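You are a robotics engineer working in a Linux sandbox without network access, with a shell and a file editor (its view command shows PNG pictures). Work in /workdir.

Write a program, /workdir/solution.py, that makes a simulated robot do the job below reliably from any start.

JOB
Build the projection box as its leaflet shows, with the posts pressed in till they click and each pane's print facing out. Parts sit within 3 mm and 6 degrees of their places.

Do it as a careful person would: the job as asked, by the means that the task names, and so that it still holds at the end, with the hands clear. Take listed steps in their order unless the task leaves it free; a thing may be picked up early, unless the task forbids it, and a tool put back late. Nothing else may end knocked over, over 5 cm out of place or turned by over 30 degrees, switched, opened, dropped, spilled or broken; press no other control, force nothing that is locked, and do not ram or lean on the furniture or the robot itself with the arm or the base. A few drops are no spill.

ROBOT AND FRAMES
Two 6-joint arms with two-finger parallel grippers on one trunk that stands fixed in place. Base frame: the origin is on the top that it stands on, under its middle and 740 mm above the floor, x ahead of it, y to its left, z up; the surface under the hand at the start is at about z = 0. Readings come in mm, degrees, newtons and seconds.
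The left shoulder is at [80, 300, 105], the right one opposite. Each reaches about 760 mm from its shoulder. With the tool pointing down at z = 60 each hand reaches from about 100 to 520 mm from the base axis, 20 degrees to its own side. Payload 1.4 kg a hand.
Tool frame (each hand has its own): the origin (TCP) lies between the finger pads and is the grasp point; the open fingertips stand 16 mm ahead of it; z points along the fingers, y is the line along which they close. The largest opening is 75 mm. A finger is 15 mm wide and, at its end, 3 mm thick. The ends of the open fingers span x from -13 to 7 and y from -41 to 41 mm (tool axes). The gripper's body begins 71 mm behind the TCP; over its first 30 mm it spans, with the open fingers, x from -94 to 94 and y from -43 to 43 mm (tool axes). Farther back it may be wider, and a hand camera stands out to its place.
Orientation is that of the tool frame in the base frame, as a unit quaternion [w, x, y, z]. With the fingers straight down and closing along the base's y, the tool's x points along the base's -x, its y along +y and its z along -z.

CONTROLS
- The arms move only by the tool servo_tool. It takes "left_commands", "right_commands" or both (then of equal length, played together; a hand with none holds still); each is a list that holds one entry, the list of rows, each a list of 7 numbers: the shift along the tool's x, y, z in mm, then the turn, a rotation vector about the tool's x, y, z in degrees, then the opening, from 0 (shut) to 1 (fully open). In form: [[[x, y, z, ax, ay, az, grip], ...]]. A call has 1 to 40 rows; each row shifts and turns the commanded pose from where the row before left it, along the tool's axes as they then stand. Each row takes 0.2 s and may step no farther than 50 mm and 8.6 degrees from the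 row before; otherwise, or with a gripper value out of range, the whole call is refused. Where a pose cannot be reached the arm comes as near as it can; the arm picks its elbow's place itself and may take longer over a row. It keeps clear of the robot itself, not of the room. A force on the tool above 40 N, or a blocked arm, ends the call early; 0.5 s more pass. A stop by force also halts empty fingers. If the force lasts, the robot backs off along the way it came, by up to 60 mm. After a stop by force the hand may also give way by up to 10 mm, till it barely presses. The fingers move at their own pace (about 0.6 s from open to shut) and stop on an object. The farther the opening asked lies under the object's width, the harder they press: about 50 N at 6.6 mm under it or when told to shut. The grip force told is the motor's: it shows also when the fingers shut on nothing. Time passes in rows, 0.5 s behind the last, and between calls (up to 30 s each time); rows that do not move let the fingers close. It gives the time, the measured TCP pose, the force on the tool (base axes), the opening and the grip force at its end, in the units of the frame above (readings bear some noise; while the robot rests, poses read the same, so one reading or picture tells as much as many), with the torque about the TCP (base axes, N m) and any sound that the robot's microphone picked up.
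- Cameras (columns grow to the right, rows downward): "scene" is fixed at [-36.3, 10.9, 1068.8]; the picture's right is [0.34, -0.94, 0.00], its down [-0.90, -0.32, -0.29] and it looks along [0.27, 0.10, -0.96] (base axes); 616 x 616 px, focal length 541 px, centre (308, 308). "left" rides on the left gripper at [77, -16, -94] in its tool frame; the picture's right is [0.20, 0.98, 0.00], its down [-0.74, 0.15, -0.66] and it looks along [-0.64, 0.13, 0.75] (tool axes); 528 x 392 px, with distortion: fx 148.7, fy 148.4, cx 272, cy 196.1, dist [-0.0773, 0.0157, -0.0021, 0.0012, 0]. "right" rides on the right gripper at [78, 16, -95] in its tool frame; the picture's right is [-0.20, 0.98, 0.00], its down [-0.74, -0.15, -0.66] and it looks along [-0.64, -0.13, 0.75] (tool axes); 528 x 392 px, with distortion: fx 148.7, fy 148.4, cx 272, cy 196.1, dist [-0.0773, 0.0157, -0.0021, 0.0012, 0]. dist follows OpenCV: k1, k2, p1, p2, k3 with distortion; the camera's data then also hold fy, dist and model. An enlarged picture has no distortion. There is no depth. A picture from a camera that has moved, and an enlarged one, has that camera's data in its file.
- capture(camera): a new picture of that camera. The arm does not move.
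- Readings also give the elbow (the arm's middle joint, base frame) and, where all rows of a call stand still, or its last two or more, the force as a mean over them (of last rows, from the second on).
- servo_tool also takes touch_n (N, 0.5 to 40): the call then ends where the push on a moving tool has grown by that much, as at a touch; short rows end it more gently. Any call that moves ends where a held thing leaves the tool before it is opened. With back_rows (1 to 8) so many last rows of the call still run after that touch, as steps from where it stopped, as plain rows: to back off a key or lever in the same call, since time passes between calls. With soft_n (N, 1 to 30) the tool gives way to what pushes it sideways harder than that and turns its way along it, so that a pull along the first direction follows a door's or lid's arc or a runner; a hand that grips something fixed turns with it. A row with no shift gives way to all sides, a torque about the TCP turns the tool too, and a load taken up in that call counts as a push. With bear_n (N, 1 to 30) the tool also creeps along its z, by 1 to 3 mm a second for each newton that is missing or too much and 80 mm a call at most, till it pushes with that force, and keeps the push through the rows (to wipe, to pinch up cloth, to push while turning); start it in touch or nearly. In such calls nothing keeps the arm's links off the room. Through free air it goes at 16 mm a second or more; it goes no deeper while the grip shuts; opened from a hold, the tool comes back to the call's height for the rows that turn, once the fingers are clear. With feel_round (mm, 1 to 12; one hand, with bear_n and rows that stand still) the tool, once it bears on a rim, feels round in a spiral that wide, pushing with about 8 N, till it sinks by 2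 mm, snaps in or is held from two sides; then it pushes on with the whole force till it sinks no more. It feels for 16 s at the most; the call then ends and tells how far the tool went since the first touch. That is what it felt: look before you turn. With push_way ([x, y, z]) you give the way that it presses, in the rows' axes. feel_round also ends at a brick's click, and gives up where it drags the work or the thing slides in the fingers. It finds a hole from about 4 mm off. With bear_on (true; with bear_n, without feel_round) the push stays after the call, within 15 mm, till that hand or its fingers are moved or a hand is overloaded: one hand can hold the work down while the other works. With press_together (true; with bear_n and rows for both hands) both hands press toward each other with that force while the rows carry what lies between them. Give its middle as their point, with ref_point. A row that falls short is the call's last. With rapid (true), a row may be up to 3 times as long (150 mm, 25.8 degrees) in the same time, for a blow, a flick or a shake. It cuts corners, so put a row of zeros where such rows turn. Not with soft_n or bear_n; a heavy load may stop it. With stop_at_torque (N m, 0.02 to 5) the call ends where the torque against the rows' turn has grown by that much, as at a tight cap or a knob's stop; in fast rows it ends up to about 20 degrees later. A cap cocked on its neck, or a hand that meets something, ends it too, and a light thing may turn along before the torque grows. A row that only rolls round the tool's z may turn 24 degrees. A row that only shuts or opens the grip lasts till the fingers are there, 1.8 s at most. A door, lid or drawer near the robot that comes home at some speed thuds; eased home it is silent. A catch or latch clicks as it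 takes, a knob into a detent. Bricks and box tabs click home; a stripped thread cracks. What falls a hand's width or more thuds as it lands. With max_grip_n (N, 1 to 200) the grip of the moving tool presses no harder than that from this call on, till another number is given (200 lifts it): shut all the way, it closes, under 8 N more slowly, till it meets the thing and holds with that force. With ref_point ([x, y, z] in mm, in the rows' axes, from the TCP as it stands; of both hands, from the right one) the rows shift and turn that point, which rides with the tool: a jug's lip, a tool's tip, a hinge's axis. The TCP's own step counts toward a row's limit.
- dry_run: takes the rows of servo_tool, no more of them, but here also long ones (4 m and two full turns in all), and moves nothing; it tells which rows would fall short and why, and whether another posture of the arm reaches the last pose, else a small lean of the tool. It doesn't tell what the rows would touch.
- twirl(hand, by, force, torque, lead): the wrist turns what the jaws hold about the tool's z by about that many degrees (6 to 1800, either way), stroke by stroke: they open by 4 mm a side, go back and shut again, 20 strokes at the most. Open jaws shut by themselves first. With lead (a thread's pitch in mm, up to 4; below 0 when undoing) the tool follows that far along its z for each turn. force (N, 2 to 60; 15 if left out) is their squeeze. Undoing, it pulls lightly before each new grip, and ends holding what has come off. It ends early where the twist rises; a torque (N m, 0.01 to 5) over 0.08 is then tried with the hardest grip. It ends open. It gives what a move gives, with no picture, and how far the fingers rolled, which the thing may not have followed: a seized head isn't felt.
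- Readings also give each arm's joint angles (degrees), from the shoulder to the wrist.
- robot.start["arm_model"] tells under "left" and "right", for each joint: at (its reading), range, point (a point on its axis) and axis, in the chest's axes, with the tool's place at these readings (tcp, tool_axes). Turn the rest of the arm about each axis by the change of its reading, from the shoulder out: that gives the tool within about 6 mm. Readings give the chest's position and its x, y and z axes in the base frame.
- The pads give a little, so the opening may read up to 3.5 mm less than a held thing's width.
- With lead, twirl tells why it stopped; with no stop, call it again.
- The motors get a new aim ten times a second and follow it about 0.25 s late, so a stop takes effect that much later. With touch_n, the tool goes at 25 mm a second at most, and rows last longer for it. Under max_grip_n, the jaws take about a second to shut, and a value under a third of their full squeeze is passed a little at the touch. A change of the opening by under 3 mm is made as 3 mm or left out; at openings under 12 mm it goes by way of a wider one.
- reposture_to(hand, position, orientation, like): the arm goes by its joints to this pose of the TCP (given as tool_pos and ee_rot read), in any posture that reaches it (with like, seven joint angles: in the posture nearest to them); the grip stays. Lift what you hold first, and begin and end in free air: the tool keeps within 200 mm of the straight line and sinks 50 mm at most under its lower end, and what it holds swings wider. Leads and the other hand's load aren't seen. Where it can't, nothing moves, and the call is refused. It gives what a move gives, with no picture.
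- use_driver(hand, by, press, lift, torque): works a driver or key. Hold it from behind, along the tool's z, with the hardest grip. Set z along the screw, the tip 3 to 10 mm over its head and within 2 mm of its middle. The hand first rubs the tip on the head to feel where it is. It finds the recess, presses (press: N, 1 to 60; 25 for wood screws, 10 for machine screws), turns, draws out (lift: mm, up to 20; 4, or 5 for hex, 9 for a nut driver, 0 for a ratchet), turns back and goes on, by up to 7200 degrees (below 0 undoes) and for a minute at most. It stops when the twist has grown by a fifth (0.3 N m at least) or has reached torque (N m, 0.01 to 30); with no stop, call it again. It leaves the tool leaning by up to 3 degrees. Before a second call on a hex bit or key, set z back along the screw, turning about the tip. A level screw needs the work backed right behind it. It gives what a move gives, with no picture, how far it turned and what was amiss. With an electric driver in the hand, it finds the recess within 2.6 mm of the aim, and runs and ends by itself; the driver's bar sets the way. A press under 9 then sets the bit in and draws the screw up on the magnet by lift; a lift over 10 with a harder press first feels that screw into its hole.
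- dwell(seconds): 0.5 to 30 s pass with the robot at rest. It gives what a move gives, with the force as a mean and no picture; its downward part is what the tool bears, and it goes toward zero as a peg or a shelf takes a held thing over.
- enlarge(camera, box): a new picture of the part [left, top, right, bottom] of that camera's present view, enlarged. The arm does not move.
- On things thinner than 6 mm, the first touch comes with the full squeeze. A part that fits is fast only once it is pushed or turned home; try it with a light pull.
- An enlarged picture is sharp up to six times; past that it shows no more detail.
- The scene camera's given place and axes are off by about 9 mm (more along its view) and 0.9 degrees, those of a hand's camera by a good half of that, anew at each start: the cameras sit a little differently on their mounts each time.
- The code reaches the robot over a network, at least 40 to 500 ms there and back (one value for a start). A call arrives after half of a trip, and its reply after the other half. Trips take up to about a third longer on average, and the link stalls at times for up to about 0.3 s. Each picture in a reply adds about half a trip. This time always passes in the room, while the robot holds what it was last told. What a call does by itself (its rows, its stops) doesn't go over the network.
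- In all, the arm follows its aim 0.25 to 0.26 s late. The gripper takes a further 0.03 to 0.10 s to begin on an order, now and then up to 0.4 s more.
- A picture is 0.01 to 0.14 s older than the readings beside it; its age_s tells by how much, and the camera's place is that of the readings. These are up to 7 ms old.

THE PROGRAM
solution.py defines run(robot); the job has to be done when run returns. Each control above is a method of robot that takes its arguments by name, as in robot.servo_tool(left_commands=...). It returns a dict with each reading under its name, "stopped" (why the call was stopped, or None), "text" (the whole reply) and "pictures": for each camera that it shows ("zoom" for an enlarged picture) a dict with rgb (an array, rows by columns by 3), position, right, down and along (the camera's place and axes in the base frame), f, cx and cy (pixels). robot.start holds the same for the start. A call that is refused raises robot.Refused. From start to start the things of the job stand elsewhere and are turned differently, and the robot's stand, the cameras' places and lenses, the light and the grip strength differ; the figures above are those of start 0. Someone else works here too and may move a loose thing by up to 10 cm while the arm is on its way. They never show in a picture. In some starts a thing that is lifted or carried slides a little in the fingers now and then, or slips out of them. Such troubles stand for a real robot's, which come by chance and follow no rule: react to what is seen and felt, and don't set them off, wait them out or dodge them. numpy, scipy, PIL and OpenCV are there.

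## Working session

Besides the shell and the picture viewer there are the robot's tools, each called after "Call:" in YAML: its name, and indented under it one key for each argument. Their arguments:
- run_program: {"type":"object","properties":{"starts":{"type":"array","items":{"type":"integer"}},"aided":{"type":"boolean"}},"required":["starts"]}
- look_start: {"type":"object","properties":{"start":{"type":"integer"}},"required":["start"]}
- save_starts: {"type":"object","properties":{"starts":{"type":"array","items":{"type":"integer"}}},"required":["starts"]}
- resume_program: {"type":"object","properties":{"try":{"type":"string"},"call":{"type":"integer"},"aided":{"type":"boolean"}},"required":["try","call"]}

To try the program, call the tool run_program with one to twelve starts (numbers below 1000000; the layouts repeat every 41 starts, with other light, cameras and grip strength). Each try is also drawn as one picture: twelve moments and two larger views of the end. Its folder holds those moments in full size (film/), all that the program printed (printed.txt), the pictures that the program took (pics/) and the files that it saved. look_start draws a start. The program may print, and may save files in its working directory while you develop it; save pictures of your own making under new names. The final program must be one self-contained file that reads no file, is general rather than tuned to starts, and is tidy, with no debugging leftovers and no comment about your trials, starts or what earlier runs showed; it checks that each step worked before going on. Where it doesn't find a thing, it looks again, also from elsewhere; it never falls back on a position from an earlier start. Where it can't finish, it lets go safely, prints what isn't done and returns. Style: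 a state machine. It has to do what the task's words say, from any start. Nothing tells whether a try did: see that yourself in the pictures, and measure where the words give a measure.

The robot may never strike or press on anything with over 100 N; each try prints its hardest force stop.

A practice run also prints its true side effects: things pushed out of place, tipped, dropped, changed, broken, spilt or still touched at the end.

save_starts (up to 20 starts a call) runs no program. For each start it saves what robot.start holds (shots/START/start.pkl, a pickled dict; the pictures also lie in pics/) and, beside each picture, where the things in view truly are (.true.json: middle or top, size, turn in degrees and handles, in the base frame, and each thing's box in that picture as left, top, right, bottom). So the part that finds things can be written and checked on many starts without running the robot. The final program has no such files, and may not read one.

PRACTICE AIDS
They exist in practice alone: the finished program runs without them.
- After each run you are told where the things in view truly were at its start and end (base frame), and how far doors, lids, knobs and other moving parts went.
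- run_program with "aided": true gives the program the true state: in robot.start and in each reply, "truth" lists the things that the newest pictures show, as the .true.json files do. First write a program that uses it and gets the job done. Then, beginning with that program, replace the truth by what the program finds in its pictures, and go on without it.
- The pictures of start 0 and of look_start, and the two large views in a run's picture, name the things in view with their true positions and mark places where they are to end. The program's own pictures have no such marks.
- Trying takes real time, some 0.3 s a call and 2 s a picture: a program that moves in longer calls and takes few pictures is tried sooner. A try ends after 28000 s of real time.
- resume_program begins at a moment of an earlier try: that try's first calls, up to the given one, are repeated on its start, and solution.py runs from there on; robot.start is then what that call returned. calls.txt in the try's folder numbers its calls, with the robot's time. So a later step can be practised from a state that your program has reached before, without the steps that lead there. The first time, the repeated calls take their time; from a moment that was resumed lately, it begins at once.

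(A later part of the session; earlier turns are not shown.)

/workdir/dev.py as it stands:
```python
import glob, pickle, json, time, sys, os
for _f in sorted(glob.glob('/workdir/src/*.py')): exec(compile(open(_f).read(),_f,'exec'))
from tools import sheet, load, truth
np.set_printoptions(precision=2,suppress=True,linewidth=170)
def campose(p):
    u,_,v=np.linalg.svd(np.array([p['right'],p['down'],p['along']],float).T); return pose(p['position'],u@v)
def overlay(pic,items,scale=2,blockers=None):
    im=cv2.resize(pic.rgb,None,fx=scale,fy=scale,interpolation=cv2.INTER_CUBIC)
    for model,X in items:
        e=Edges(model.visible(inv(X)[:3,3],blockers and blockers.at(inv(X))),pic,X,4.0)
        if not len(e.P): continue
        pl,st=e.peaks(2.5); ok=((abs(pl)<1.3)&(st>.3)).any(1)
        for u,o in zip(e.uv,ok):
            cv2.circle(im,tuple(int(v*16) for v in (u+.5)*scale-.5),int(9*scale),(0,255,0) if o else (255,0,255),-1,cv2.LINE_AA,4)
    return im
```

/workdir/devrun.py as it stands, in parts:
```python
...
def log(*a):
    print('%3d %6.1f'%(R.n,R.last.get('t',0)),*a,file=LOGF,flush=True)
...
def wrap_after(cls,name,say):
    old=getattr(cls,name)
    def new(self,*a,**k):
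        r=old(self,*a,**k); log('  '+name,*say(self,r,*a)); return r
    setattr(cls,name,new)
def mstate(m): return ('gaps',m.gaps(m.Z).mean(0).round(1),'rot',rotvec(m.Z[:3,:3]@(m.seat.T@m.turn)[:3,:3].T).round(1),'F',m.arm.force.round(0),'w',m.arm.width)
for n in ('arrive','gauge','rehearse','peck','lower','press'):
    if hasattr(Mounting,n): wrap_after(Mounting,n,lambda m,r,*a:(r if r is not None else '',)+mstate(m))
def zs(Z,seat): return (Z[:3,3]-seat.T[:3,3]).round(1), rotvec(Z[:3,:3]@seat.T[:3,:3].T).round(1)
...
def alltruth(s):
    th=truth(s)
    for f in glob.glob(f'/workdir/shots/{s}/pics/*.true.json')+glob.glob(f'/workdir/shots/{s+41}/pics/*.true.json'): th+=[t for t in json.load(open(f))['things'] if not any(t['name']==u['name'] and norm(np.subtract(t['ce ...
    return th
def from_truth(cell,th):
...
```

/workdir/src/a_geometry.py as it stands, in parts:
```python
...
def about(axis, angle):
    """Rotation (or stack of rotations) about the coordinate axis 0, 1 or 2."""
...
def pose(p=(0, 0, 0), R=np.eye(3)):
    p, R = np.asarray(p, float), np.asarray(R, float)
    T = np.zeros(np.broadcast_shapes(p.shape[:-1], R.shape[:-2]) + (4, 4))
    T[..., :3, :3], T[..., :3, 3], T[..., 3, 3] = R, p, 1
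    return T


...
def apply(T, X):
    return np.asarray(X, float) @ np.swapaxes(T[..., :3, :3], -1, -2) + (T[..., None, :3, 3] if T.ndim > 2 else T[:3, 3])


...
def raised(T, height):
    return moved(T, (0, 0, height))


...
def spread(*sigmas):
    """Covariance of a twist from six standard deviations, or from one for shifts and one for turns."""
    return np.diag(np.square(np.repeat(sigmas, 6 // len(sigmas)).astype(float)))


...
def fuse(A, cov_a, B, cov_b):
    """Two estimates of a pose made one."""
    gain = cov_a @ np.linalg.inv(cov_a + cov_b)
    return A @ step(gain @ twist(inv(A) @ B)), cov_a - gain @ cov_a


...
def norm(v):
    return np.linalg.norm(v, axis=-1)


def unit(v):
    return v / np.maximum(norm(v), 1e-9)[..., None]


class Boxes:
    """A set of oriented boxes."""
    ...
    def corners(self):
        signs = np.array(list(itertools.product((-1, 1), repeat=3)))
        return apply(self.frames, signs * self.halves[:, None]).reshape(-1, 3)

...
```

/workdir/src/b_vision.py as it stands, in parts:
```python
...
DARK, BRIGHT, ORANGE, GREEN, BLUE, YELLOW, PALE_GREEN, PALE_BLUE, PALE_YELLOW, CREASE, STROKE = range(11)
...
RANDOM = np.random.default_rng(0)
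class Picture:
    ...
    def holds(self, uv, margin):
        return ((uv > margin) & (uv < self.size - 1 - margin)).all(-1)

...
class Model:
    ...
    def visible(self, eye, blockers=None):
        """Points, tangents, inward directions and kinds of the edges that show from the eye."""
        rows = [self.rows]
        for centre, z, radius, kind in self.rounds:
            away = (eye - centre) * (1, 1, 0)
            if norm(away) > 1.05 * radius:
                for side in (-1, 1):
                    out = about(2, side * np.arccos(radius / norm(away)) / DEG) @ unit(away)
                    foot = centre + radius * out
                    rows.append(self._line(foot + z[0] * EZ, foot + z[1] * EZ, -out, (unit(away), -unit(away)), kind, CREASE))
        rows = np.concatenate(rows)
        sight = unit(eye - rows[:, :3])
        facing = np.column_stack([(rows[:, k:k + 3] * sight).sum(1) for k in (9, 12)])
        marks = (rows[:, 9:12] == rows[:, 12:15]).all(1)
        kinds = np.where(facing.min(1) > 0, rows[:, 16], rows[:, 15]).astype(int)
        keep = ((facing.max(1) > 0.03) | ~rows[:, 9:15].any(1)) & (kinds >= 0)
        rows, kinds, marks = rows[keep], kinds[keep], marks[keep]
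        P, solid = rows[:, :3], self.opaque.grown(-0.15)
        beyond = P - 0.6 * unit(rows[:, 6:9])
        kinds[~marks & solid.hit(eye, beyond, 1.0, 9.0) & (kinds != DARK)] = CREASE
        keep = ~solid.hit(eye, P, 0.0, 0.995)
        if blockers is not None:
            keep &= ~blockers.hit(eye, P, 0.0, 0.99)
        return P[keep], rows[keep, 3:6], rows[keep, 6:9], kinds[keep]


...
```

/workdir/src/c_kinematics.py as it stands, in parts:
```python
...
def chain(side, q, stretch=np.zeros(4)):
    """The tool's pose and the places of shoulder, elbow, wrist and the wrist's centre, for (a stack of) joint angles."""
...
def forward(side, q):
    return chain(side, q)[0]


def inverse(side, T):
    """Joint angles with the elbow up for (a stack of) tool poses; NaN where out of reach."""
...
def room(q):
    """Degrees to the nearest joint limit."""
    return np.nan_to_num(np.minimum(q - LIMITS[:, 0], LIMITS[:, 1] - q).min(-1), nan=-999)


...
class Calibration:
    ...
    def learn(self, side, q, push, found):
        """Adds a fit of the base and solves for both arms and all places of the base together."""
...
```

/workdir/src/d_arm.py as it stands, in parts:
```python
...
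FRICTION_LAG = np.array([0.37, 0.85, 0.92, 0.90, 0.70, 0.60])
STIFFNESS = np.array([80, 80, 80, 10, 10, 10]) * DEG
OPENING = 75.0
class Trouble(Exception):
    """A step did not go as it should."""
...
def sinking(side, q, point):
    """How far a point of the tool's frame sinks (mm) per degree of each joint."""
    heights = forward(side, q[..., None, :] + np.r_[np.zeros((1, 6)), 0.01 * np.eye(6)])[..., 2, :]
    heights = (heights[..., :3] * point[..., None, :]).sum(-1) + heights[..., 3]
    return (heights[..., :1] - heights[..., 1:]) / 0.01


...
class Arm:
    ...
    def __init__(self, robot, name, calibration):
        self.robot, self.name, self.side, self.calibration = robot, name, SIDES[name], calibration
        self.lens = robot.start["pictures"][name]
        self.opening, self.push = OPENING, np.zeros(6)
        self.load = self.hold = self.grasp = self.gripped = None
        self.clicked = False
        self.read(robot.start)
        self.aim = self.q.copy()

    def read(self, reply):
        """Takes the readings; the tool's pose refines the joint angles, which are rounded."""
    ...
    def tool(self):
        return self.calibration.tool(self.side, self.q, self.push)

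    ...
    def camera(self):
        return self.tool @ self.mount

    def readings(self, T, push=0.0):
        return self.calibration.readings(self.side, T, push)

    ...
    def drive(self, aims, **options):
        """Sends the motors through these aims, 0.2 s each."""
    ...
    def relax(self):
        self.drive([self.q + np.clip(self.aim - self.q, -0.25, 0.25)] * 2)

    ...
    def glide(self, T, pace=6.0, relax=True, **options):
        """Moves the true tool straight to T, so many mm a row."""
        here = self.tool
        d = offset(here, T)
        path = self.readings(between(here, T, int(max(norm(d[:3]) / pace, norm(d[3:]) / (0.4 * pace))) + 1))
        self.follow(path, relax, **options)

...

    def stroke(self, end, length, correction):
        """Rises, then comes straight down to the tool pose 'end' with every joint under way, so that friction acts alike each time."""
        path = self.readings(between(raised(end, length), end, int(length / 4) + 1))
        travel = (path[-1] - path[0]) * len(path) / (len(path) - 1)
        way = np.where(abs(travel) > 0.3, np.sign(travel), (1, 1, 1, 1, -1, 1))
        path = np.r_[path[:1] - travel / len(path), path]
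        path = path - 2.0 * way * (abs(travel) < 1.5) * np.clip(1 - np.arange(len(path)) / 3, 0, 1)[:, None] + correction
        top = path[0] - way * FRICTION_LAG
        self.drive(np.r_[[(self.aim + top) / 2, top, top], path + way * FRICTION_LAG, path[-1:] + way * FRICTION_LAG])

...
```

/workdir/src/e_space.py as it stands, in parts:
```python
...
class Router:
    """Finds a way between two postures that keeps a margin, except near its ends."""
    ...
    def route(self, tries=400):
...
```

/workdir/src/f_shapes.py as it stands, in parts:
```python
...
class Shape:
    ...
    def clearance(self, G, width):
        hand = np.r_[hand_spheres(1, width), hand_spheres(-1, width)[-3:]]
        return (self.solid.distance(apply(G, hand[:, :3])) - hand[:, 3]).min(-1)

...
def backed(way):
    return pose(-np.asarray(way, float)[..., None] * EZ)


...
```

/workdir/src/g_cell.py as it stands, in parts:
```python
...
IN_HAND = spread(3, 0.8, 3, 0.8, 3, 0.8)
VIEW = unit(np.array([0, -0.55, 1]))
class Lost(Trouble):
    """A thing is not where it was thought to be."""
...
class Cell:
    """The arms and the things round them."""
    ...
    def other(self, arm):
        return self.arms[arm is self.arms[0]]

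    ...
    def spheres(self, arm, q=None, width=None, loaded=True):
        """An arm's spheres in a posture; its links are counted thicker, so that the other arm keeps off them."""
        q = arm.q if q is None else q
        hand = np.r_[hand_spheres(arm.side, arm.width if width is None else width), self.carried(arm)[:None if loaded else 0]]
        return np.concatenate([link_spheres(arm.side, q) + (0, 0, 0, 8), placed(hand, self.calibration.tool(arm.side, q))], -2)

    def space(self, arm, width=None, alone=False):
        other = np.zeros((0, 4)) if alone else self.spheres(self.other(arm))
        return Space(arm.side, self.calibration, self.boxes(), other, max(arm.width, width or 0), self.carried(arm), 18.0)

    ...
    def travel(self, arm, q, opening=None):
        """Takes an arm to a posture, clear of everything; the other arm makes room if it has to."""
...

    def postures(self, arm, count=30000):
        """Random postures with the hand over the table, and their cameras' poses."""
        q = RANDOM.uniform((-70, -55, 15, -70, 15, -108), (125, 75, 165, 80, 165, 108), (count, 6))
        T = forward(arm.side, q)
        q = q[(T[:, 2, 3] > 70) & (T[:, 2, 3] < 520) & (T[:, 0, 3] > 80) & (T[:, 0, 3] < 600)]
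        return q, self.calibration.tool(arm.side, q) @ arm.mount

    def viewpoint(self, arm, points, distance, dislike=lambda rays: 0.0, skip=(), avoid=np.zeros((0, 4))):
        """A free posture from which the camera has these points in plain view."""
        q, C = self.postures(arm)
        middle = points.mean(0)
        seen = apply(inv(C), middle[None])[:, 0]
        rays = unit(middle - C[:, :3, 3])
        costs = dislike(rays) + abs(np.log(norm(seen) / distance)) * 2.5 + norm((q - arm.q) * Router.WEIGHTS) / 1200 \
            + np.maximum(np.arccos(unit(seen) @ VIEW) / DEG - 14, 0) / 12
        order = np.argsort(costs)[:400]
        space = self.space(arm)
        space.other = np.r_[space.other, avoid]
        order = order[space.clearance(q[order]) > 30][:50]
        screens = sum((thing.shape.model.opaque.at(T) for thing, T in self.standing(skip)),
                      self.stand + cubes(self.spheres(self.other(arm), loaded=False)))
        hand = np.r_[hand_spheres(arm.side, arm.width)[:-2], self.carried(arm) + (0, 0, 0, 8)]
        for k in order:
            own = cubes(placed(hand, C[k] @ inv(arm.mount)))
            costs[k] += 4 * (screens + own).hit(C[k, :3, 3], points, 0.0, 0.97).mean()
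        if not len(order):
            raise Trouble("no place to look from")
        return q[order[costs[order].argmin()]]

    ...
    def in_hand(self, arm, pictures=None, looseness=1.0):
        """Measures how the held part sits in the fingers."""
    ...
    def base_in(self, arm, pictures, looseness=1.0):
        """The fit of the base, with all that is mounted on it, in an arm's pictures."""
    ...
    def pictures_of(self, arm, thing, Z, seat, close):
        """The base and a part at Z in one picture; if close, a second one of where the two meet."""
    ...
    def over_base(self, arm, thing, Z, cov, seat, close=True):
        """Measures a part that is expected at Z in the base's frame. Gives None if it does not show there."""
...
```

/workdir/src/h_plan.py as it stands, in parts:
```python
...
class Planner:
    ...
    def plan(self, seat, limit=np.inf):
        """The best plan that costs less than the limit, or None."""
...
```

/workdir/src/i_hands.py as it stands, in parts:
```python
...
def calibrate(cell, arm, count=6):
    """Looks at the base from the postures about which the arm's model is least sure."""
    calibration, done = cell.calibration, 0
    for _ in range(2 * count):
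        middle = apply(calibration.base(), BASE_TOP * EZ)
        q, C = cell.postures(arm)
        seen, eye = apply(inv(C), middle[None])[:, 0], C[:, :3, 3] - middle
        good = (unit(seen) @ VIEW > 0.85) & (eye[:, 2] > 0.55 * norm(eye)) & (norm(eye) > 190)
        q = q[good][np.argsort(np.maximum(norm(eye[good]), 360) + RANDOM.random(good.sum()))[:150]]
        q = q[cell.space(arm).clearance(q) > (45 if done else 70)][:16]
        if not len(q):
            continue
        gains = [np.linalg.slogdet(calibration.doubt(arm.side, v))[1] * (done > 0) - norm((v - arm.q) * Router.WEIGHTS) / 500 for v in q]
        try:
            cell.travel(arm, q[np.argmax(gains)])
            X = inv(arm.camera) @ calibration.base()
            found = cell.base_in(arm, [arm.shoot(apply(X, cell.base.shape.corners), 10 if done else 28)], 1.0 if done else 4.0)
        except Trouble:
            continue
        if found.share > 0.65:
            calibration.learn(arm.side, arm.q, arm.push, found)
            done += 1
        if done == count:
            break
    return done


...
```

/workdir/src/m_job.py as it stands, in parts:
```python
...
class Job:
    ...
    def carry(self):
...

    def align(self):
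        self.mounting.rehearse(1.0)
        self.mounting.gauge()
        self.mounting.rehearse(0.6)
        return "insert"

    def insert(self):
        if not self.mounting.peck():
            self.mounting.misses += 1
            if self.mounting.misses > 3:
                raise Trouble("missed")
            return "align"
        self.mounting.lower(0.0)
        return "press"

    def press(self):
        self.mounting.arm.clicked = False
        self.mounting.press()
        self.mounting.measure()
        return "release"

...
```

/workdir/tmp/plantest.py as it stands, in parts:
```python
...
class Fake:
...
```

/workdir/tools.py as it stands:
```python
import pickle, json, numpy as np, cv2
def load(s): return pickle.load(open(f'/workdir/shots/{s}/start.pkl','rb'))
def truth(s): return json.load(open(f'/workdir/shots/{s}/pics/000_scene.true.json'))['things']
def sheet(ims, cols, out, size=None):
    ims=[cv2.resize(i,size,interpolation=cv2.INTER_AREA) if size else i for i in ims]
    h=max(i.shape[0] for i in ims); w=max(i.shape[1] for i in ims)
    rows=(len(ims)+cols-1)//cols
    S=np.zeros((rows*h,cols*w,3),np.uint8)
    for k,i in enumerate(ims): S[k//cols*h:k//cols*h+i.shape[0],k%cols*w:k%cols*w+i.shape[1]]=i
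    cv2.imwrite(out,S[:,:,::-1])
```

```bash
cd /workdir; python3 - <<'E'
p='/workdir/src/d_arm.py'; s=open(p).read()
a=s.index("    def stroke(self"); b=s.index("    def press(self")
s=s[:a]+'''    def nudge(self, change):
        """Moves some joints by fractions of a degree with a pulse, while friction holds the others."""
        way, size, q = np.sign(change), abs(change), self.q
        brief = (size < 0.5) & (BREAKAWAY < 1)
        gain, entry = np.where(brief, 0.4, 0.85), ((way > 0).astype(int), np.arange(6))
        pulse, rest = q + way * (self.breakaway[entry] + size / gain), q + change
        self.drive([pulse] + [np.where(brief, rest, pulse)] * 2 + [rest])
        self.breakaway[entry] += np.clip(0.5 * (size - way * (self.q - q)) / gain, -0.3, 0.3) * (way != 0)
        self.push = np.where(way * (self.q - q) > 0.2, way, self.push)

    def lean(self, angle):
        """Turns the shoulder alone, which moves the tool on a known arc."""
        turn = np.eye(6)[1] * np.sign(angle)
        self.drive(self.q + turn * np.r_[np.linspace(1.2, abs(angle) + FRICTION_LAG[1], 4), [abs(angle) + FRICTION_LAG[1]]][:, None])

'''+s[b:]
s=s.replace("STIFFNESS =","BREAKAWAY = np.array([0.35, 1.1, 1.05, 0.7, 0.6, 0.55])\nSTIFFNESS =")
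s=s.replace("self.opening, self.push = OPENING, np.zeros(6)","self.opening, self.push, self.breakaway = OPENING, np.zeros(6), np.tile(BREAKAWAY, (2, 1))")
open(p,'w').write(s)

p='/workdir/src/b_vision.py'; s=open(p).read()
s=s.replace('''        kinds[~marks & solid.hit(eye, beyond, 1.0, 9.0) & (kinds != DARK)] = CREASE
''','''        kinds[~marks & (solid + (blockers or Boxes())).hit(eye, beyond, 1.0, 9.0) & (kinds != DARK)] = CREASE
''')
open(p,'w').write(s)

p='/workdir/src/g_cell.py'; s=open(p).read()
a=s.index("    def postures(self"); b=s.index("        order = np.argsort(costs)[:400]")
s=s[:a]+'''    def postures(self, arm, middle, distance, count=30000):
        """Random postures from which the camera looks down on a point from about that distance, and the camera's poses."""
        slope = np.arcsin(RANDOM.uniform(0.15, 1, count)) / DEG
        toward = about(2, RANDOM.uniform(0, 360, count)) @ about(1, 90 + slope)
        R = toward @ about(2, RANDOM.uniform(0, 360, count)) @ rot(RANDOM.normal(size=(count, 3)) * 8) @ rot(np.cross(VIEW, EZ) / DEG)
        eyes = middle - toward[..., 2] * distance * np.exp(RANDOM.normal(size=(count, 1)) * 0.25)
        q = inverse(arm.side, pose(eyes, R) @ inv(arm.mount)) - self.calibration.values[arm.side][:6]
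        q = q[(room(q) > 6) & (q[:, 0] > -100) & (q[:, 0] < 125)]
        return q, self.calibration.tool(arm.side, q) @ arm.mount

    def viewpoint(self, arm, points, distance, dislike=lambda rays: 0.0, skip=(), avoid=np.zeros((0, 4))):
        """A free posture from which the camera has these points in plain view."""
        middle = points.mean(0)
        q, C = self.postures(arm, middle, distance)
        seen = apply(inv(C), middle[None])[:, 0]
        rays = unit(middle - C[:, :3, 3])
        costs = dislike(rays) + abs(np.log(norm(seen) / distance)) * 2.5 + norm((q - arm.q) * Router.WEIGHTS) / 1200 \\
            + np.maximum(np.arccos(unit(seen) @ VIEW) / DEG - 14, 0) / 12
'''+s[b:]
s=s.replace("order = np.argsort(costs)[:400]","order = np.argsort(costs)[:1200]")
s=s.replace("order = order[space.clearance(q[order]) > 30][:50]","order = order[space.clearance(q[order]) > 26][:50]")
open(p,'w').write(s)

p='/workdir/src/i_hands.py'; s=open(p).read()
a=s.index("        q, C = cell.postures(arm)"); b=s.index("        if not len(q):")
s=s[:a]+'''        q, C = cell.postures(arm, middle, 280, 12000)
        eye = C[:, :3, 3] - middle
        q = q[(eye[:, 2] > 0.55 * norm(eye)) & (norm(eye) > 190) & (norm(eye) < 400)][:200]
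        q = q[cell.space(arm).clearance(q) > (45 if done else 70)][:16]
'''+s[b:]
open(p,'w').write(s)
E
cat > src/j_mount.py <<'E'


# ----------------------------------------------------------------------------- putting a part into its seat

HOVER, PECK = 6.0, 5.0
NUDGE_DOUBT = np.array([0.2, 0.25, 0.3, 0.14, 0.11, 0.13])


class Mounting:
    """One arm brings its part into a seat, guided by its own camera and by the other arm's."""

    def __init__(self, cell, arm, seat, turn):
        self.cell, self.arm, self.seat, self.turn, self.thing = cell, arm, seat, turn, arm.load
        self.helper, self.misses, self.aside = None, 0, np.zeros(3)
        # How the part sits in the hand, with the errors of the arm's model at this place taken into it.
        self.hold = arm.hold

    def place(self, q=None):
        """The part's pose in the base's frame, now or in other postures."""
        calibration, arm = self.cell.calibration, self.arm
        return inv(calibration.base()) @ calibration.tool(arm.side, arm.q if q is None else q, arm.push) @ self.hold

    def goal(self, height):
        """The tool's pose with the part at this height over its seat."""
        return self.cell.calibration.base() @ raised(self.seat.T, height) @ self.turn @ inv(self.hold)

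    def gaps(self, Z):
        """How far the points that go in first are from their final places."""
        return apply(Z @ inv(self.turn), self.seat.entries) - apply(self.seat.T, self.seat.entries)

    @property
    def heights(self):
        return self.gaps(self.place())[:, 2]

    def arrive(self):
        cell, arm = self.cell, self.arm
        cell.travel(arm, arm.readings(self.goal(self.seat.depth + RISE)))
        pictures = cell.pictures_of(arm, self.thing, self.place(), self.seat, False)
        base = cell.base_in(arm, pictures, 2.0)
        cell.in_hand(arm, pictures)
        cell.calibration.learn(arm.side, arm.q, arm.push, base)
        self.hold = inv(arm.tool) @ cell.calibration.base() @ inv(arm.mount @ base.X) @ arm.hold

    def call_helper(self):
        """The other arm looks on from the side."""
        cell, seat, helper = self.cell, self.seat, self.cell.other(self.arm)
        B = cell.calibration.base()
        entries = apply(B @ raised(seat.T, seat.depth), seat.entries)
        points = np.r_[entries + 3 * EZ, entries + 3 * EZ, apply(B @ raised(seat.T, seat.depth + HOVER), self.thing.shape.corners[::2])]
        own = unit((entries.mean(0) - self.arm.camera[:3, 3]) * (1, 1, 0))
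        face = (B @ seat.T)[:3, :3] @ self.thing.shape.face

        def dislike(rays):
            slope = np.arcsin(-rays[:, 2]) / DEG
            return 1.5 * (unit(rays * (1, 1, 0)) @ own) ** 2 + np.maximum(abs(slope - 33) - 10, 0) / 12 \
                + 6 * np.maximum(0.45 * norm(face) - abs(rays @ face), 0)

        swept = np.concatenate([cell.spheres(self.arm, self.arm.readings(self.goal(h))) for h in (0, seat.depth / 2)])
        cell.travel(helper, cell.viewpoint(helper, points, 200, dislike, [self.thing], np.nan_to_num(swept)))
        self.helper = helper

    def measure(self, looseness=1.0):
        """The part's pose in the base's frame as the cameras see it."""
        cov = carry(IN_HAND * looseness ** 2 + spread(1.2, 0.3), inv(self.hold))
        results = []
        for eye in filter(None, (self.arm, self.helper)):
            try:
                results.append(self.cell.over_base(eye, self.thing, self.place(), cov, self.seat))
            except Lost:
                continue
        results = [r for r in results if r is not None]
        if not results:
            raise Lost("the " + self.thing.name + " does not show over the base")
        return fuse(*results[0], *results[1])[0] if len(results) == 2 else results[0][0]

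    def gauge(self):
        self.hold = inv(self.arm.tool) @ self.cell.calibration.base() @ self.measure()

    def hover(self):
        self.arm.glide(self.goal(self.seat.depth + HOVER + 1), 3)

    def landing(self, q):
        """Where the entry points would come down if the shoulder alone turned, how the part would lean, and its height now."""
        Z = self.place(np.stack([q, q + np.eye(6)[1]], -2))
        gaps = self.gaps(Z)
        fall = gaps[..., 1, :, :] - gaps[..., 0, :, :]
        height = gaps[..., 0, :, 2].mean(-1) - self.seat.depth
        way = (height + 0.6) / -fall[..., 2].mean(-1)
        down = gaps[..., 0, :, :] + way[..., None, None] * fall - self.aside
        up = Z[..., 0, :2, 2] + way[..., None] * (Z[..., 1, :2, 2] - Z[..., 0, :2, 2])
        return down[..., :2], up / DEG, height

    def errors(self, q):
        down, lean, height = self.landing(q)
        return np.column_stack([down.reshape(len(q), -1) / len(self.seat.entries) ** 0.5, 0.2 * lean, 0.15 * (height - HOVER)])

    def align(self, tolerance):
        """Nudges the joints that serve best until the part would come down within the tolerance."""
        arm = self.arm
        for _ in range(12):
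            down, lean, height = self.landing(arm.q)
            if norm(down).max() < tolerance and norm(lean) < 2.5 and 2 < height < HOVER + 4:
                return True
            errors = self.errors(arm.q + np.r_[np.zeros((1, 6)), 0.1 * np.eye(6)])
            E, options = (errors[1:] - errors[0]).T / 0.1, []
            for used in itertools.product((0, 1), repeat=6):
                A = E * used
                change = -np.linalg.solve(A.T @ A + 0.08 * np.eye(6), A.T @ errors[0])
                doubt = NUDGE_DOUBT * used + 0.15 * abs(change)
                options.append((norm(errors[0] + E @ change) ** 2 + 0.5 * ((E * doubt) ** 2).sum() + 0.08 * change @ change, change))
            change = min(options[1:], key=lambda option: option[0])[1]
            arm.nudge(np.where(abs(change) > 0.01, change / max(abs(change).max() / 1.5, 1), 0))
        return False

    def tip(self):
        return apply(self.hold @ inv(self.turn), self.seat.entries.mean(0))

    def entered(self):
        return self.heights.mean() < self.seat.depth - 2.8

    def swoop(self, height):
        """Takes the part to a height by the shoulder alone."""
        self.arm.lean((self.heights.mean() - height) / sinking(self.arm.side, self.arm.q, self.tip())[1])

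    def peck(self):
        """Comes down on the seat; tells whether the part has found its way in."""
        self.swoop(self.seat.depth - PECK)
        return self.entered()

    def coax(self):
        self.arm.press(self.tip(), 3.0)
        return self.entered()

    def back_off(self):
        self.arm.relax()
        self.swoop(self.seat.depth + HOVER)
        self.arm.relax()

    def lower(self):
        self.arm.glide(self.goal(0.0), 4, relax=False)

    def press(self):
        """Pushes the part home; tells whether it clicked."""
        for force in self.seat.forces:
            self.arm.press(self.tip(), force)
            if self.arm.clicked:
                break
        self.arm.relax()
        return self.arm.clicked
E
python3 - <<'E'
p='/workdir/src/m_job.py'; s=open(p).read()
a=s.index("    def align(self)"); b=s.index("    def press(self)")
s=s[:a]+'''    def align(self):
        if not self.mounting.misses:
            self.mounting.hover()
            self.mounting.gauge()
            self.mounting.align(1.0)
        self.mounting.gauge()
        self.mounting.align(0.5)
        return "insert"

    def insert(self):
        if not (self.mounting.peck() or self.mounting.coax()):
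            self.mounting.misses += 1
            self.mounting.back_off()
            if self.mounting.misses > 3:
                raise Trouble("missed")
            return "align"
        self.mounting.lower()
        return "press"

'''+s[b:]
open(p,'w').write(s)
p='/workdir/devrun.py'; s=open(p).read()
s=s.replace("m.gaps(m.Z)","m.gaps(m.place())").replace("m.Z[:3,:3]","m.place()[:3,:3]").replace("('arrive','gauge','rehearse','peck','lower','press')","('arrive','gauge','hover','align','peck','coax','back_off','lower','press')")
s=s.replace("def zs(","wrap_after(Mounting,'align',lambda m,r,*a:('   landing',m.landing(m.arm.q)[0].round(1).tolist()))\ndef zs(")
open(p,'w').write(s)
E
echo '{"truth":1,"dump":1}' > tmp/cfg.json; python3 - <<'E'
import sys; sys.path[:0]=['/workdir','/workdir/tmp']
from plantest import *
cell=Cell(Fake(2)); from_truth(cell,alltruth(2)); t=time.time()
q,C=cell.postures(cell.arms[0],np.array([281,103,18.]),200); print(len(q),time.time()-t, np.percentile(np.arccos(unit(apply(inv(C),np.array([[281,103,18.]]))[:,0])@VIEW)/DEG,[10,50,90]))
E
```

```text
7887 0.07278275489807129 [ 3.63  9.52 17.23]
```

Call:
run_program:
  starts: [2]

```text
start 2: the program ran to its end; ended at 232 s after 85 calls; force stops 0; side effects: views boss is still touched; picture: runs/031_start2/film.png
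truly, at the start (base frame, mm): projection base middle [281.0, 103.0, 15.0], turned 101.0 degrees; orange step block middle [197.0, 561.0, 35.0], turned 108.0 degrees; orange round boss middle [203.0, 419.0, 28.0], turned -135.0 degrees; blue pane middle [298.0, -206.0, 57.0], turned -101.0 degrees; green pane middle [381.0, -223.0, 57.0], turned -101.0 degrees; yellow pane middle [425.0, 476.0, 25.0], turned 126.0 degrees; grooved post middle [227.0, -110.0, 70.0], turned -101.0 degrees; grooved post middle [215.0, -169.0, 70.0], turned -101.0 degrees; grooved post middle [203.0, -228.0, 70.0], turned -101.0 degrees; grooved post middle [191.0, -287.0, 70.0], turned -101.0 degrees; parts board middle [322.0, -221.0, 14.0], turned -101.0 degrees; parts board middle [356.0, 425.0, 13.0], turned -90.0 degrees; projection box leaflet middle [626.0, 110.0, 133.0], turned -90.0 degrees
truly, at the end (base frame, mm): projection base middle [281.0, 103.0, 15.0], turned 101.0 degrees; orange step block middle [281.0, 103.0, 45.0], turned 101.0 degrees; orange round boss middle [281.0, 87.0, 81.0], turned 72.0 degrees; blue pane middle [298.0, -206.0, 57.0], turned -101.0 degrees; green pane middle [381.0, -223.0, 57.0], turned -101.0 degrees; yellow pane middle [425.0, 476.0, 25.0], turned 126.0 degrees; grooved post middle [227.0, -110.0, 70.0], turned -101.0 degrees; grooved post middle [215.0, -169.0, 70.0], turned -101.0 degrees; grooved post middle [203.0, -228.0, 70.0], turned -101.0 degrees; grooved post middle [191.0, -287.0, 70.0], turned -101.0 degrees; parts board middle [322.0, -221.0, 14.0], turned -101.0 degrees; projection box leaflet middle [626.0, 110.0, 133.0], turned -90.0 degrees; parts board middle [356.0, 425.0, 13.0], turned -90.0 degrees
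, points, 200, dislike, [self.thing], np.nan_to_num(swept)))
                        ~~~~~~~~~~~~~~^^^^^^^^^^^^^^^^^^^^^^^^^^^^^^^^^^^^^^^^^^^^^^^^^^^^^^^^^^^^^^^^^^
  File "/workdir/src/g_cell.py", line 148, in viewpoint
    raise Trouble("no place to look from")
dev.Trouble: no place to look from
```

```bash
cd /workdir; cat > tmp/lg.sh <<'E'
#!/bin/bash
# lg.sh run [pattern-to-drop]
d=$(ls -d /workdir/runs/$(printf %03d $1)_*); grep -Ev "${2:-base_in|fit... over_base|STATE}" $d/log.txt | sed 's/  */ /g; s/\[ /[/g' | cut -c1-${3:-150}
E
chmod +x tmp/lg.sh; tmp/lg.sh 31
```

```text
 32 120.9 plan block ([('l', 59)], 0.5)
 34 125.1 fit013 sight l block share 0.93 n 438 moved [-2.4 9.3 0.5 -0.3 13. 2. ] d 201 0.6s
 41 136.7 fingers left 0.0 31.5 [-0. -1. 0.]
 43 139.9 fit014 in_hand l block share 0.98 n 366 moved [-0.8 0.8 0.4 0. 0.6 0.1] d 157 0.5s
 43 139.9 plan block ([('l', 59)], 0.3)
 45 148.8 fit016 in_hand l block share 0.97 n 166 moved [1.1 -6.4 -15.4 -8.8 -0.8 -0. ] d 174 0.4s
 45 148.8 arrive gaps [2.9 -8.6 15. ] rot [-8.6 -1.3 -0.1] F [1. 0. -1.] w 31.3
 47 160.8 hover gaps [0.6 1.8 18.7] rot [-0.1 -0.6 -0.2] F [-1. 0. -1.] w 31.3
 49 160.8 over_base left [-0. 0.6 18. ] [-0.5 -0.3 -0.2] sig [0.2 0.4 1.2 0.3 0.3 0.3]
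 51 160.8 over_base right [1.3 0.8 19. ] [-0.5 -1.5 0. ] sig [1.4 0.3 0.7 0.3 0.3 0.3]
 51 160.8 gauge gaps [0.2 0.9 19.6] rot [-0.5 -0.9 -0.1] F [-1. 0. -1.] w 31.3
 54 170.3 align True gaps [-1.1 -2.1 18.6] rot [-1.2 -0.7 -0.6] F [-1. 1. -2.] w 31.3
 54 170.3 align landing [[0.0, -0.8], [0.3, -0.8]]
 56 170.3 over_base left [-0.7 -2.7 17.2] [-1.2 -0.1 -0.5] sig [0.2 0.4 1.2 0.3 0.3 0.3]
 58 170.3 over_base right [0.5 -2.5 18.1] [-1.1 -1.3 -0.3] sig [1.4 0.3 0.7 0.3 0.3 0.3]
 58 170.3 gauge gaps [-0.5 -2.5 18.7] rot [-1.2 -0.7 -0.4] F [-1. 1. -2.] w 31.3
 60 177.9 align True gaps [-0.6 -0.8 14.9] rot [-0.4 -1. -0.9] F [-1. 0. -2.] w 31.3
 60 177.9 align landing [[-0.1, -0.1], [0.3, -0.1]]
 61 179.6 peck True gaps [-0.3 0.6 7.1] rot [0.8 -2. -1. ] F [-2. 1. -0.] w 31.3
 62 180.9 lower gaps [-0.4 -0.6 0.3] rot [-0.1 -0.2 -0.2] F [4. -2. 2.] w 31.3
 63 182.6 press left 6 [286.6 126.2 17.8] [1. 2. 8.] False
 64 183.7 press False gaps [-0.9 0.7 0.7] rot [-0.2 -0.1 -0.4] F [-2. 1. 1.] w 31.3
 66 183.7 over_base left [-0.1 0.4 0.2] [-0.5 -0.2 -0.3] sig [0.2 0.4 1.2 0.3 0.3 0.3]
 68 183.7 over_base right [0.6 0.4 0.3] [-0.2 -0.5 -0.2] sig [1.4 0.3 0.8 0.3 0.3 0.3]
 69 189.5 fingers left 46.0 46.2 [0. 0. 0.]
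 70 192.8 plan boss ([('l', 55)], 0.8)
 73 206.0 fit029 sight l boss share 0.85 n 155 moved [2.1 -3.2 1.4 0.6 -0.7 0.1] d 173 0.3s
 80 216.2 fingers left 0.0 26.7 [0. -1. 0.]
 82 219.5 fit030 in_hand l boss share 0.86 n 155 moved [-0.4 -0. 0. -0.1 0.1 -0. ] d 140 0.2s
 82 219.5 plan boss ([('l', 55)], 0.7)
 85 231.6 fit032 in_hand l boss share 0.88 n 58 moved [-0.1 0.2 0.4 -0.9 2.1 -0. ] d 139 0.2s
 85 231.6 arrive gaps [0. 3.1 40.3] rot [0.6 1.9 -0.4] F [1. -1. 2.] w 26.7
 85 231.6 Traceback (most recent call last):
 File "/workdir/devrun.py", line 85, in run
 try: state=job.step(state) if hasattr(job,'step') and not CFG.get('raw') else getattr(job,state)()
 ~~~~~~~~~~~~~~~~~~^^
 File "/workdir/src/m_job.py", line 72, in carry
 self.mounting.call_helper()
 ~~~~~~~~~~~~~~~~~~~~~~~~~^^
 File "/workdir/src/j_mount.py", line 59, in call_helper
 cell.travel(helper, cell.viewpoint(helper, points, 200, dislike, [self.thing], np.nan_to_num(swept)))
 ~~~~~~~~~~~~~~^^^^^^^^^^^^^^^^^^^^^^^^^^^^^^^^^^^^^^^^^^^^^^^^^^^^^^^^^^^^^^^^^^
 File "/workdir/src/g_cell.py", line 148, in viewpoint
 raise Trouble("no place to look from")
dev.Trouble: no place to look from
```

```bash
cd /workdir; python3 - <<'E'
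p='/workdir/src/g_cell.py'; s=open(p).read()
a=s.index("        order = np.argsort(costs)[:1200]"); b=s.index("        screens = sum(")
s=s[:a]+'''        space, order = self.space(arm), np.zeros(0, int)
        space.other = np.r_[space.other, avoid]
        for some in np.array_split(np.argsort(costs), len(q) // 400 + 1):
            if len(order) < 50 and len(some):
                order = np.r_[order, some[space.clearance(q[some]) > 26]][:50]
'''+s[b:]
open(p,'w').write(s)
E
ls runs/031_start2/ck | tr '\n' ' '; cat > tmp/res.sh <<'E'
#!/bin/bash
# res.sh run ckpt [extra json]
d=$(basename $(ls -d /workdir/runs/$(printf %03d $1)_*)); echo "{\"resume\":\"$d/ck/$2.pkl\",\"dump\":1${3:+,$3}}" > /workdir/tmp/cfg.json; cat /workdir/tmp/cfg.json
E
chmod +x tmp/res.sh; tmp/res.sh 31 82_carry
```

```text
0_start.pkl 32_choose.pkl 32_pick.pkl 43_carry.pkl 46_align.pkl 4_calibrate.pkl 4_survey.pkl 60_insert.pkl 62_press.pkl 68_release.pkl 70_choose.pkl 70_pick.pkl 82_carry.pkl {"resume":"031_start2/ck/82_carry.pkl","dump":1}
```

Call:
resume_program:
  try: "031_start2"
  call: 82
  aided: true

```text
start 2: the program ran to its end; ended at 268 s after 23 calls; force stops 0; side effects: none; picture: runs/032_start2/film.png
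truly, at the start (base frame, mm): projection base middle [281.0, 103.0, 15.0], turned 101.0 degrees; orange step block middle [197.0, 561.0, 35.0], turned 108.0 degrees; orange round boss middle [203.0, 419.0, 28.0], turned -135.0 degrees; blue pane middle [298.0, -206.0, 57.0], turned -101.0 degrees; green pane middle [381.0, -223.0, 57.0], turned -101.0 degrees; yellow pane middle [425.0, 476.0, 25.0], turned 126.0 degrees; grooved post middle [227.0, -110.0, 70.0], turned -101.0 degrees; grooved post middle [215.0, -169.0, 70.0], turned -101.0 degrees; grooved post middle [203.0, -228.0, 70.0], turned -101.0 degrees; grooved post middle [191.0, -287.0, 70.0], turned -101.0 degrees; parts board middle [322.0, -221.0, 14.0], turned -101.0 degrees; parts board middle [356.0, 425.0, 13.0], turned -90.0 degrees; projection box leaflet middle [626.0, 110.0, 133.0], turned -90.0 degrees
truly, at the end (base frame, mm): projection base middle [281.0, 103.0, 15.0], turned 101.0 degrees; orange step block middle [281.0, 103.0, 45.0], turned 101.0 degrees; orange round boss middle [284.0, 87.0, 42.0], turned 73.0 degrees; blue pane middle [298.0, -206.0, 57.0], turned -101.0 degrees; green pane middle [381.0, -223.0, 57.0], turned -101.0 degrees; yellow pane middle [425.0, 476.0, 25.0], turned 126.0 degrees; grooved post middle [227.0, -110.0, 70.0], turned -101.0 degrees; grooved post middle [215.0, -169.0, 70.0], turned -101.0 degrees; grooved post middle [203.0, -228.0, 70.0], turned -101.0 degrees; grooved post middle [191.0, -287.0, 70.0], turned -101.0 degrees; parts board middle [322.0, -221.0, 14.0], turned -101.0 degrees; projection box leaflet middle [626.0, 110.0, 133.0], turned -90.0 degrees; parts board middle [356.0, 425.0, 13.0], turned -90.0 degrees
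PENING))
    ~~~~~~~~~~~^^^^^^^^^^^^^^^^^^^^^^^^^^^^^^^^^^^^^^^^^^^^^^^^^^^^^^^^^^^^^^^^^^^^^^^^^^^^^^^^^^^^^^^^^^^^^^^^^^^^^^^^^^^^^^^^^^^^^^
  File "/workdir/src/g_cell.py", line 108, in travel
    raise Trouble("no free way for the " + arm.name + " arm")
dev.Trouble: no free way for the left arm
```

```bash
cd /workdir; tmp/lg.sh 32
```

```text
 82 219.7 plan boss ([('l', 55)], 0.7)
 84 228.4 fit002 in_hand l boss share 0.82 n 68 moved [-0.1 -0.1 0.1 -1.2 1.9 0. ] d 140 0.1s
 84 228.4 arrive gaps [0.7 -0.6 40.1] rot [0. 2.1 0.4] F [0. -0. 0.] w 26.7
 87 244.6 hover gaps [-0.5 -0.7 24.7] rot [-0.1 0.5 0.2] F [-0. 2. -0.] w 26.7
 89 244.6 over_base left [-1.2 -1. 24.2] [-0.6 0.5 -29.8] sig [0.5 0.4 1. 0.4 0.4 1.5]
 91 244.6 over_base right [-0.9 -1. 24.1] [-0.1 -0.1 -29.8] sig [3.6 0.5 2.9 1.5 1.2 1.5]
 91 244.6 gauge gaps [-1.2 -1.1 24.4] rot [-0.4 0.6 0.2] F [-0. 2. -0.] w 26.7
 91 244.6 align True gaps [-1.2 -1.1 24.4] rot [-0.4 0.6 0.2] F [-0. 2. -0.] w 26.7
 91 244.6 align landing [[-0.0, -0.4]]
 93 244.6 over_base left [-1.3 -1. 24.2] [-0.6 0.4 -29.8] sig [0.5 0.4 1. 0.4 0.4 1.5]
 95 244.6 over_base right [-0.8 -1. 24.1] [-0.2 0. -29.8] sig [3.6 0.5 2.9 1.4 1.1 1.5]
 95 244.6 gauge gaps [-1.3 -1. 24.4] rot [-0.4 0.5 0.2] F [-0. 2. -0.] w 26.7
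 95 244.6 align True gaps [-1.3 -1. 24.4] rot [-0.4 0.5 0.2] F [-0. 2. -0.] w 26.7
 95 244.6 align landing [[-0.1, -0.4]]
 96 255.1 peck True gaps [-0.5 -0.1 14. ] rot [0.6 -1. 0.1] F [-1. 0. 0.] w 26.7
 97 256.8 lower gaps [-1.3 -0.3 0.2] rot [0.1 -0.3 0.1] F [1. -3. 3.] w 26.7
 98 258.5 press left 6 [294.2 90.1 21.7] [1. -2. 11.] False
 99 259.7 press False gaps [-1.4 -0.2 0.4] rot [0.1 -0.2 0.1] F [-0. -0. 3.] w 26.7
101 259.7 over_base left [-0.1 0.1 1.8] [-0. 0.4 -30. ] sig [0.6 0.6 1. 0.7 0.6 1.5]
103 259.7 over_base right None
104 265.0 fingers left 42.0 41.8 [-0. 1. 1.]
105 267.6 plan post ([('l', 40)], 0.4)
105 267.6 plan post None
105 267.6 plan post None
105 267.6 plan post None
105 267.6 Traceback (most recent call last):
 File "/workdir/devrun.py", line 85, in run
 try: state=job.step(state) if hasattr(job,'step') and not CFG.get('raw') else getattr(job,state)()
 ~~~~~~~~~~~~~~~~~~^^
 File "/workdir/src/m_job.py", line 58, in pick
 approach(cell, arm, thing, k)
 ~~~~~~~~^^^^^^^^^^^^^^^^^^^^^
 File "/workdir/src/i_hands.py", line 34, in approach
 cell.travel(arm, arm.readings(T @ shape.grasps[k] @ backed(shape.ways[k] + STAND_OFF)), min(shape.widths[k] + APPROACH, OPENING))
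 ~~~~~~~~~~~^^^^^^^^^^^^^^^^^^^^^^^^^^^^^^^^^^^^^^^^^^^^^^^^^^^^^^^^^^^^^^^^^^^^^^^^^^^^^^^^^^^^^^^^^^^^^^^^^^^^^^^^^^^^^^^^^^^^^^
 File "/workdir/src/g_cell.py", line 108, in travel
 raise Trouble("no free way for the " + arm.name + " arm")
dev.Trouble: no free way for the left arm
```

```bash
cd /workdir; cat > tmp/ck.py <<'E'
import sys; sys.path[:0]=['/workdir','/workdir/tmp']
from dev import *
class Upk(pickle.Unpickler):
    def persistent_load(s,i): return None
def ck(run,name):
    return Upk(open(glob.glob('/workdir/runs/%03d_*/ck/%s.pkl'%(run,name))[0],'rb')).load()[0]
E
ls runs/032_start2/ck; python3 - <<'E'
import sys; sys.path[:0]=['/workdir/tmp']
from ck import *
job=ck(32,'105_pick'); cell=job.cell; arm,k=job.plan.holds[0]; t=job.plan.thing; s=t.shape
print(cell.arms[1].q, cell.arms[0].q)
q=arm.readings(t.T@s.grasps[k]@backed(s.ways[k]+10)); print(q, forward(1,q)[:3], t.T[:3,3])
sp=cell.space(arm,46); print(sp.clearance(q), sp.clearance(arm.q), cell.space(arm,46,True).clearance(q))
t0=time.time(); print(Router(cell.space(cell.arms[1]),cell.arms[1].q,PARK[-1]).route(),time.time()-t0)
cell.arms[1].q=PARK[-1]; sp=cell.space(arm,46); print(sp.clearance(q));t0=time.time(); print(Router(sp,arm.q,q).route(),time.time()-t0)
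E
```

```text
103_release.pkl
105_choose.pkl
105_pick.pkl
82_carry.pkl
86_align.pkl
95_insert.pkl
97_press.pkl
[  74.2   -18.38  147.63    5.81  102.48 -101.21] [ 49.02  20.42  88.71  74.19  92.78 -36.33]
[ 64.08  17.64  77.86  60.18  73.04 -41.35] [[  0.3    0.95  -0.09 224.51]
 [  0.82  -0.31  -0.48 -85.9 ]
 [ -0.48   0.07  -0.87 159.12]] [ 227. -110.   20.]
-22.940502166748047 12.725784301757812 31.683868408203125
None 2.0862045288085938
31.683868408203125
[array([ 64.08,  17.64,  77.86,  60.18,  73.04, -41.35])] 0.005146503448486328
```

```bash
cd /workdir; ls runs/032_start2/film; python3 - <<'E'
import sys; sys.path[:0]=['/workdir/tmp']
from ck import *
job=ck(32,'105_pick'); cell=job.cell; a=cell.arms[1]; sp=cell.space(a)
print(chain(-1,a.q), chain(1,cell.arms[0].q))
print(sp.clearance(np.linspace(a.q,PARK[-1],20)))
print(cell.space(a,alone=True).clearance(np.linspace(a.q,PARK[-1],20)))
for k in range(4):
    t0=time.time(); print(Router(sp,a.q,PARK[-1]).route(1500),time.time()-t0)
E
```

```text
00_0s.png
01_12s.png
02_43s.png
03_55s.png
04_84s.png
05_104s.png
06_128s.png
07_149s.png
08_176s.png
09_201s.png
10_241s.png
11_268s.png
(array([[  0.92,  -0.01,   0.4 , 225.19],
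       [ -0.27,  -0.75,   0.6 ,  -2.89],
       [  0.29,  -0.66,  -0.69,  92.31],
       [  0.  ,   0.  ,   0.  ,   1.  ]]), array([[  65.44, -280.76,  105.  ],
       [  42.78, -360.87,  355.53],
       [ 104.76, -141.78,  246.99],
       [ 118.99,  -91.48,  194.6 ]])) (array([[ -0.08,   1.  ,  -0.  , 291.7 ],
       [  0.99,   0.08,   0.08,  85.3 ],
       [  0.08,   0.  ,  -1.  ,  92.41],
       [  0.  ,   0.  ,   0.  ,   1.  ]]), array([[ 73.12, 284.9 , 105.  ],
       [133.53, 215.37, 352.41],
       [298.23,  25.79, 328.8 ],
       [295.42,  29.02, 254.93]]))
[ 25.66   4.83  -9.18 -15.45 -12.59 -17.41 -15.31  -1.97  21.78  33.18  44.31  57.36  71.91  89.4   96.08  94.24  92.3   90.27  88.14  85.92]
[25.66 25.81 17.32 16.03 17.3  24.56 37.66 53.6  70.73 86.9  90.49 94.8  99.45 97.82 96.08 94.24 92.3  90.27 88.14 85.92]
[array([ 60.75, -23.13, 138.36,  26.25,  72.6 , -84.36]), array([ 24.32, -45.83, 119.66,  74.61,  22.64, -95.76]), array([ -3., -35.,  95.,  60.,  90.,   0.])] 3.012075185775757
[array([ 65.18, -26.31, 129.88,  32.38,  77.68, -88.7 ]), array([ 50.08, -34.28, 137.19,  39.28,  61.66, -78.09]), array([  1.84, -40.84,  85.95,  66.11,  78.12, -16.03]), array([ -3., -35.,  95.,  60.,  90.,   0.])] 1.8731746673583984
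[array([ 65.69, -28.83, 130.48,  31.65,  80.18, -86.58]), array([ 64.22, -31.97, 134.99,  37.46,  87.21, -77.88]), array([ 58.26, -33.52, 123.12,  43.38, 106.3 , -34.43]), array([ -3., -35.,  95.,  60.,  90.,   0.])] 1.4366822242736816
[array([ 65.94, -25.94, 138.75,  19.01,  80.76, -82.3 ]), array([ 53.32, -39.22, 136.41,  37.  ,  63.82, -75.88]), array([ -3., -35.,  95.,  60.,  90.,   0.])] 3.0937187671661377
```

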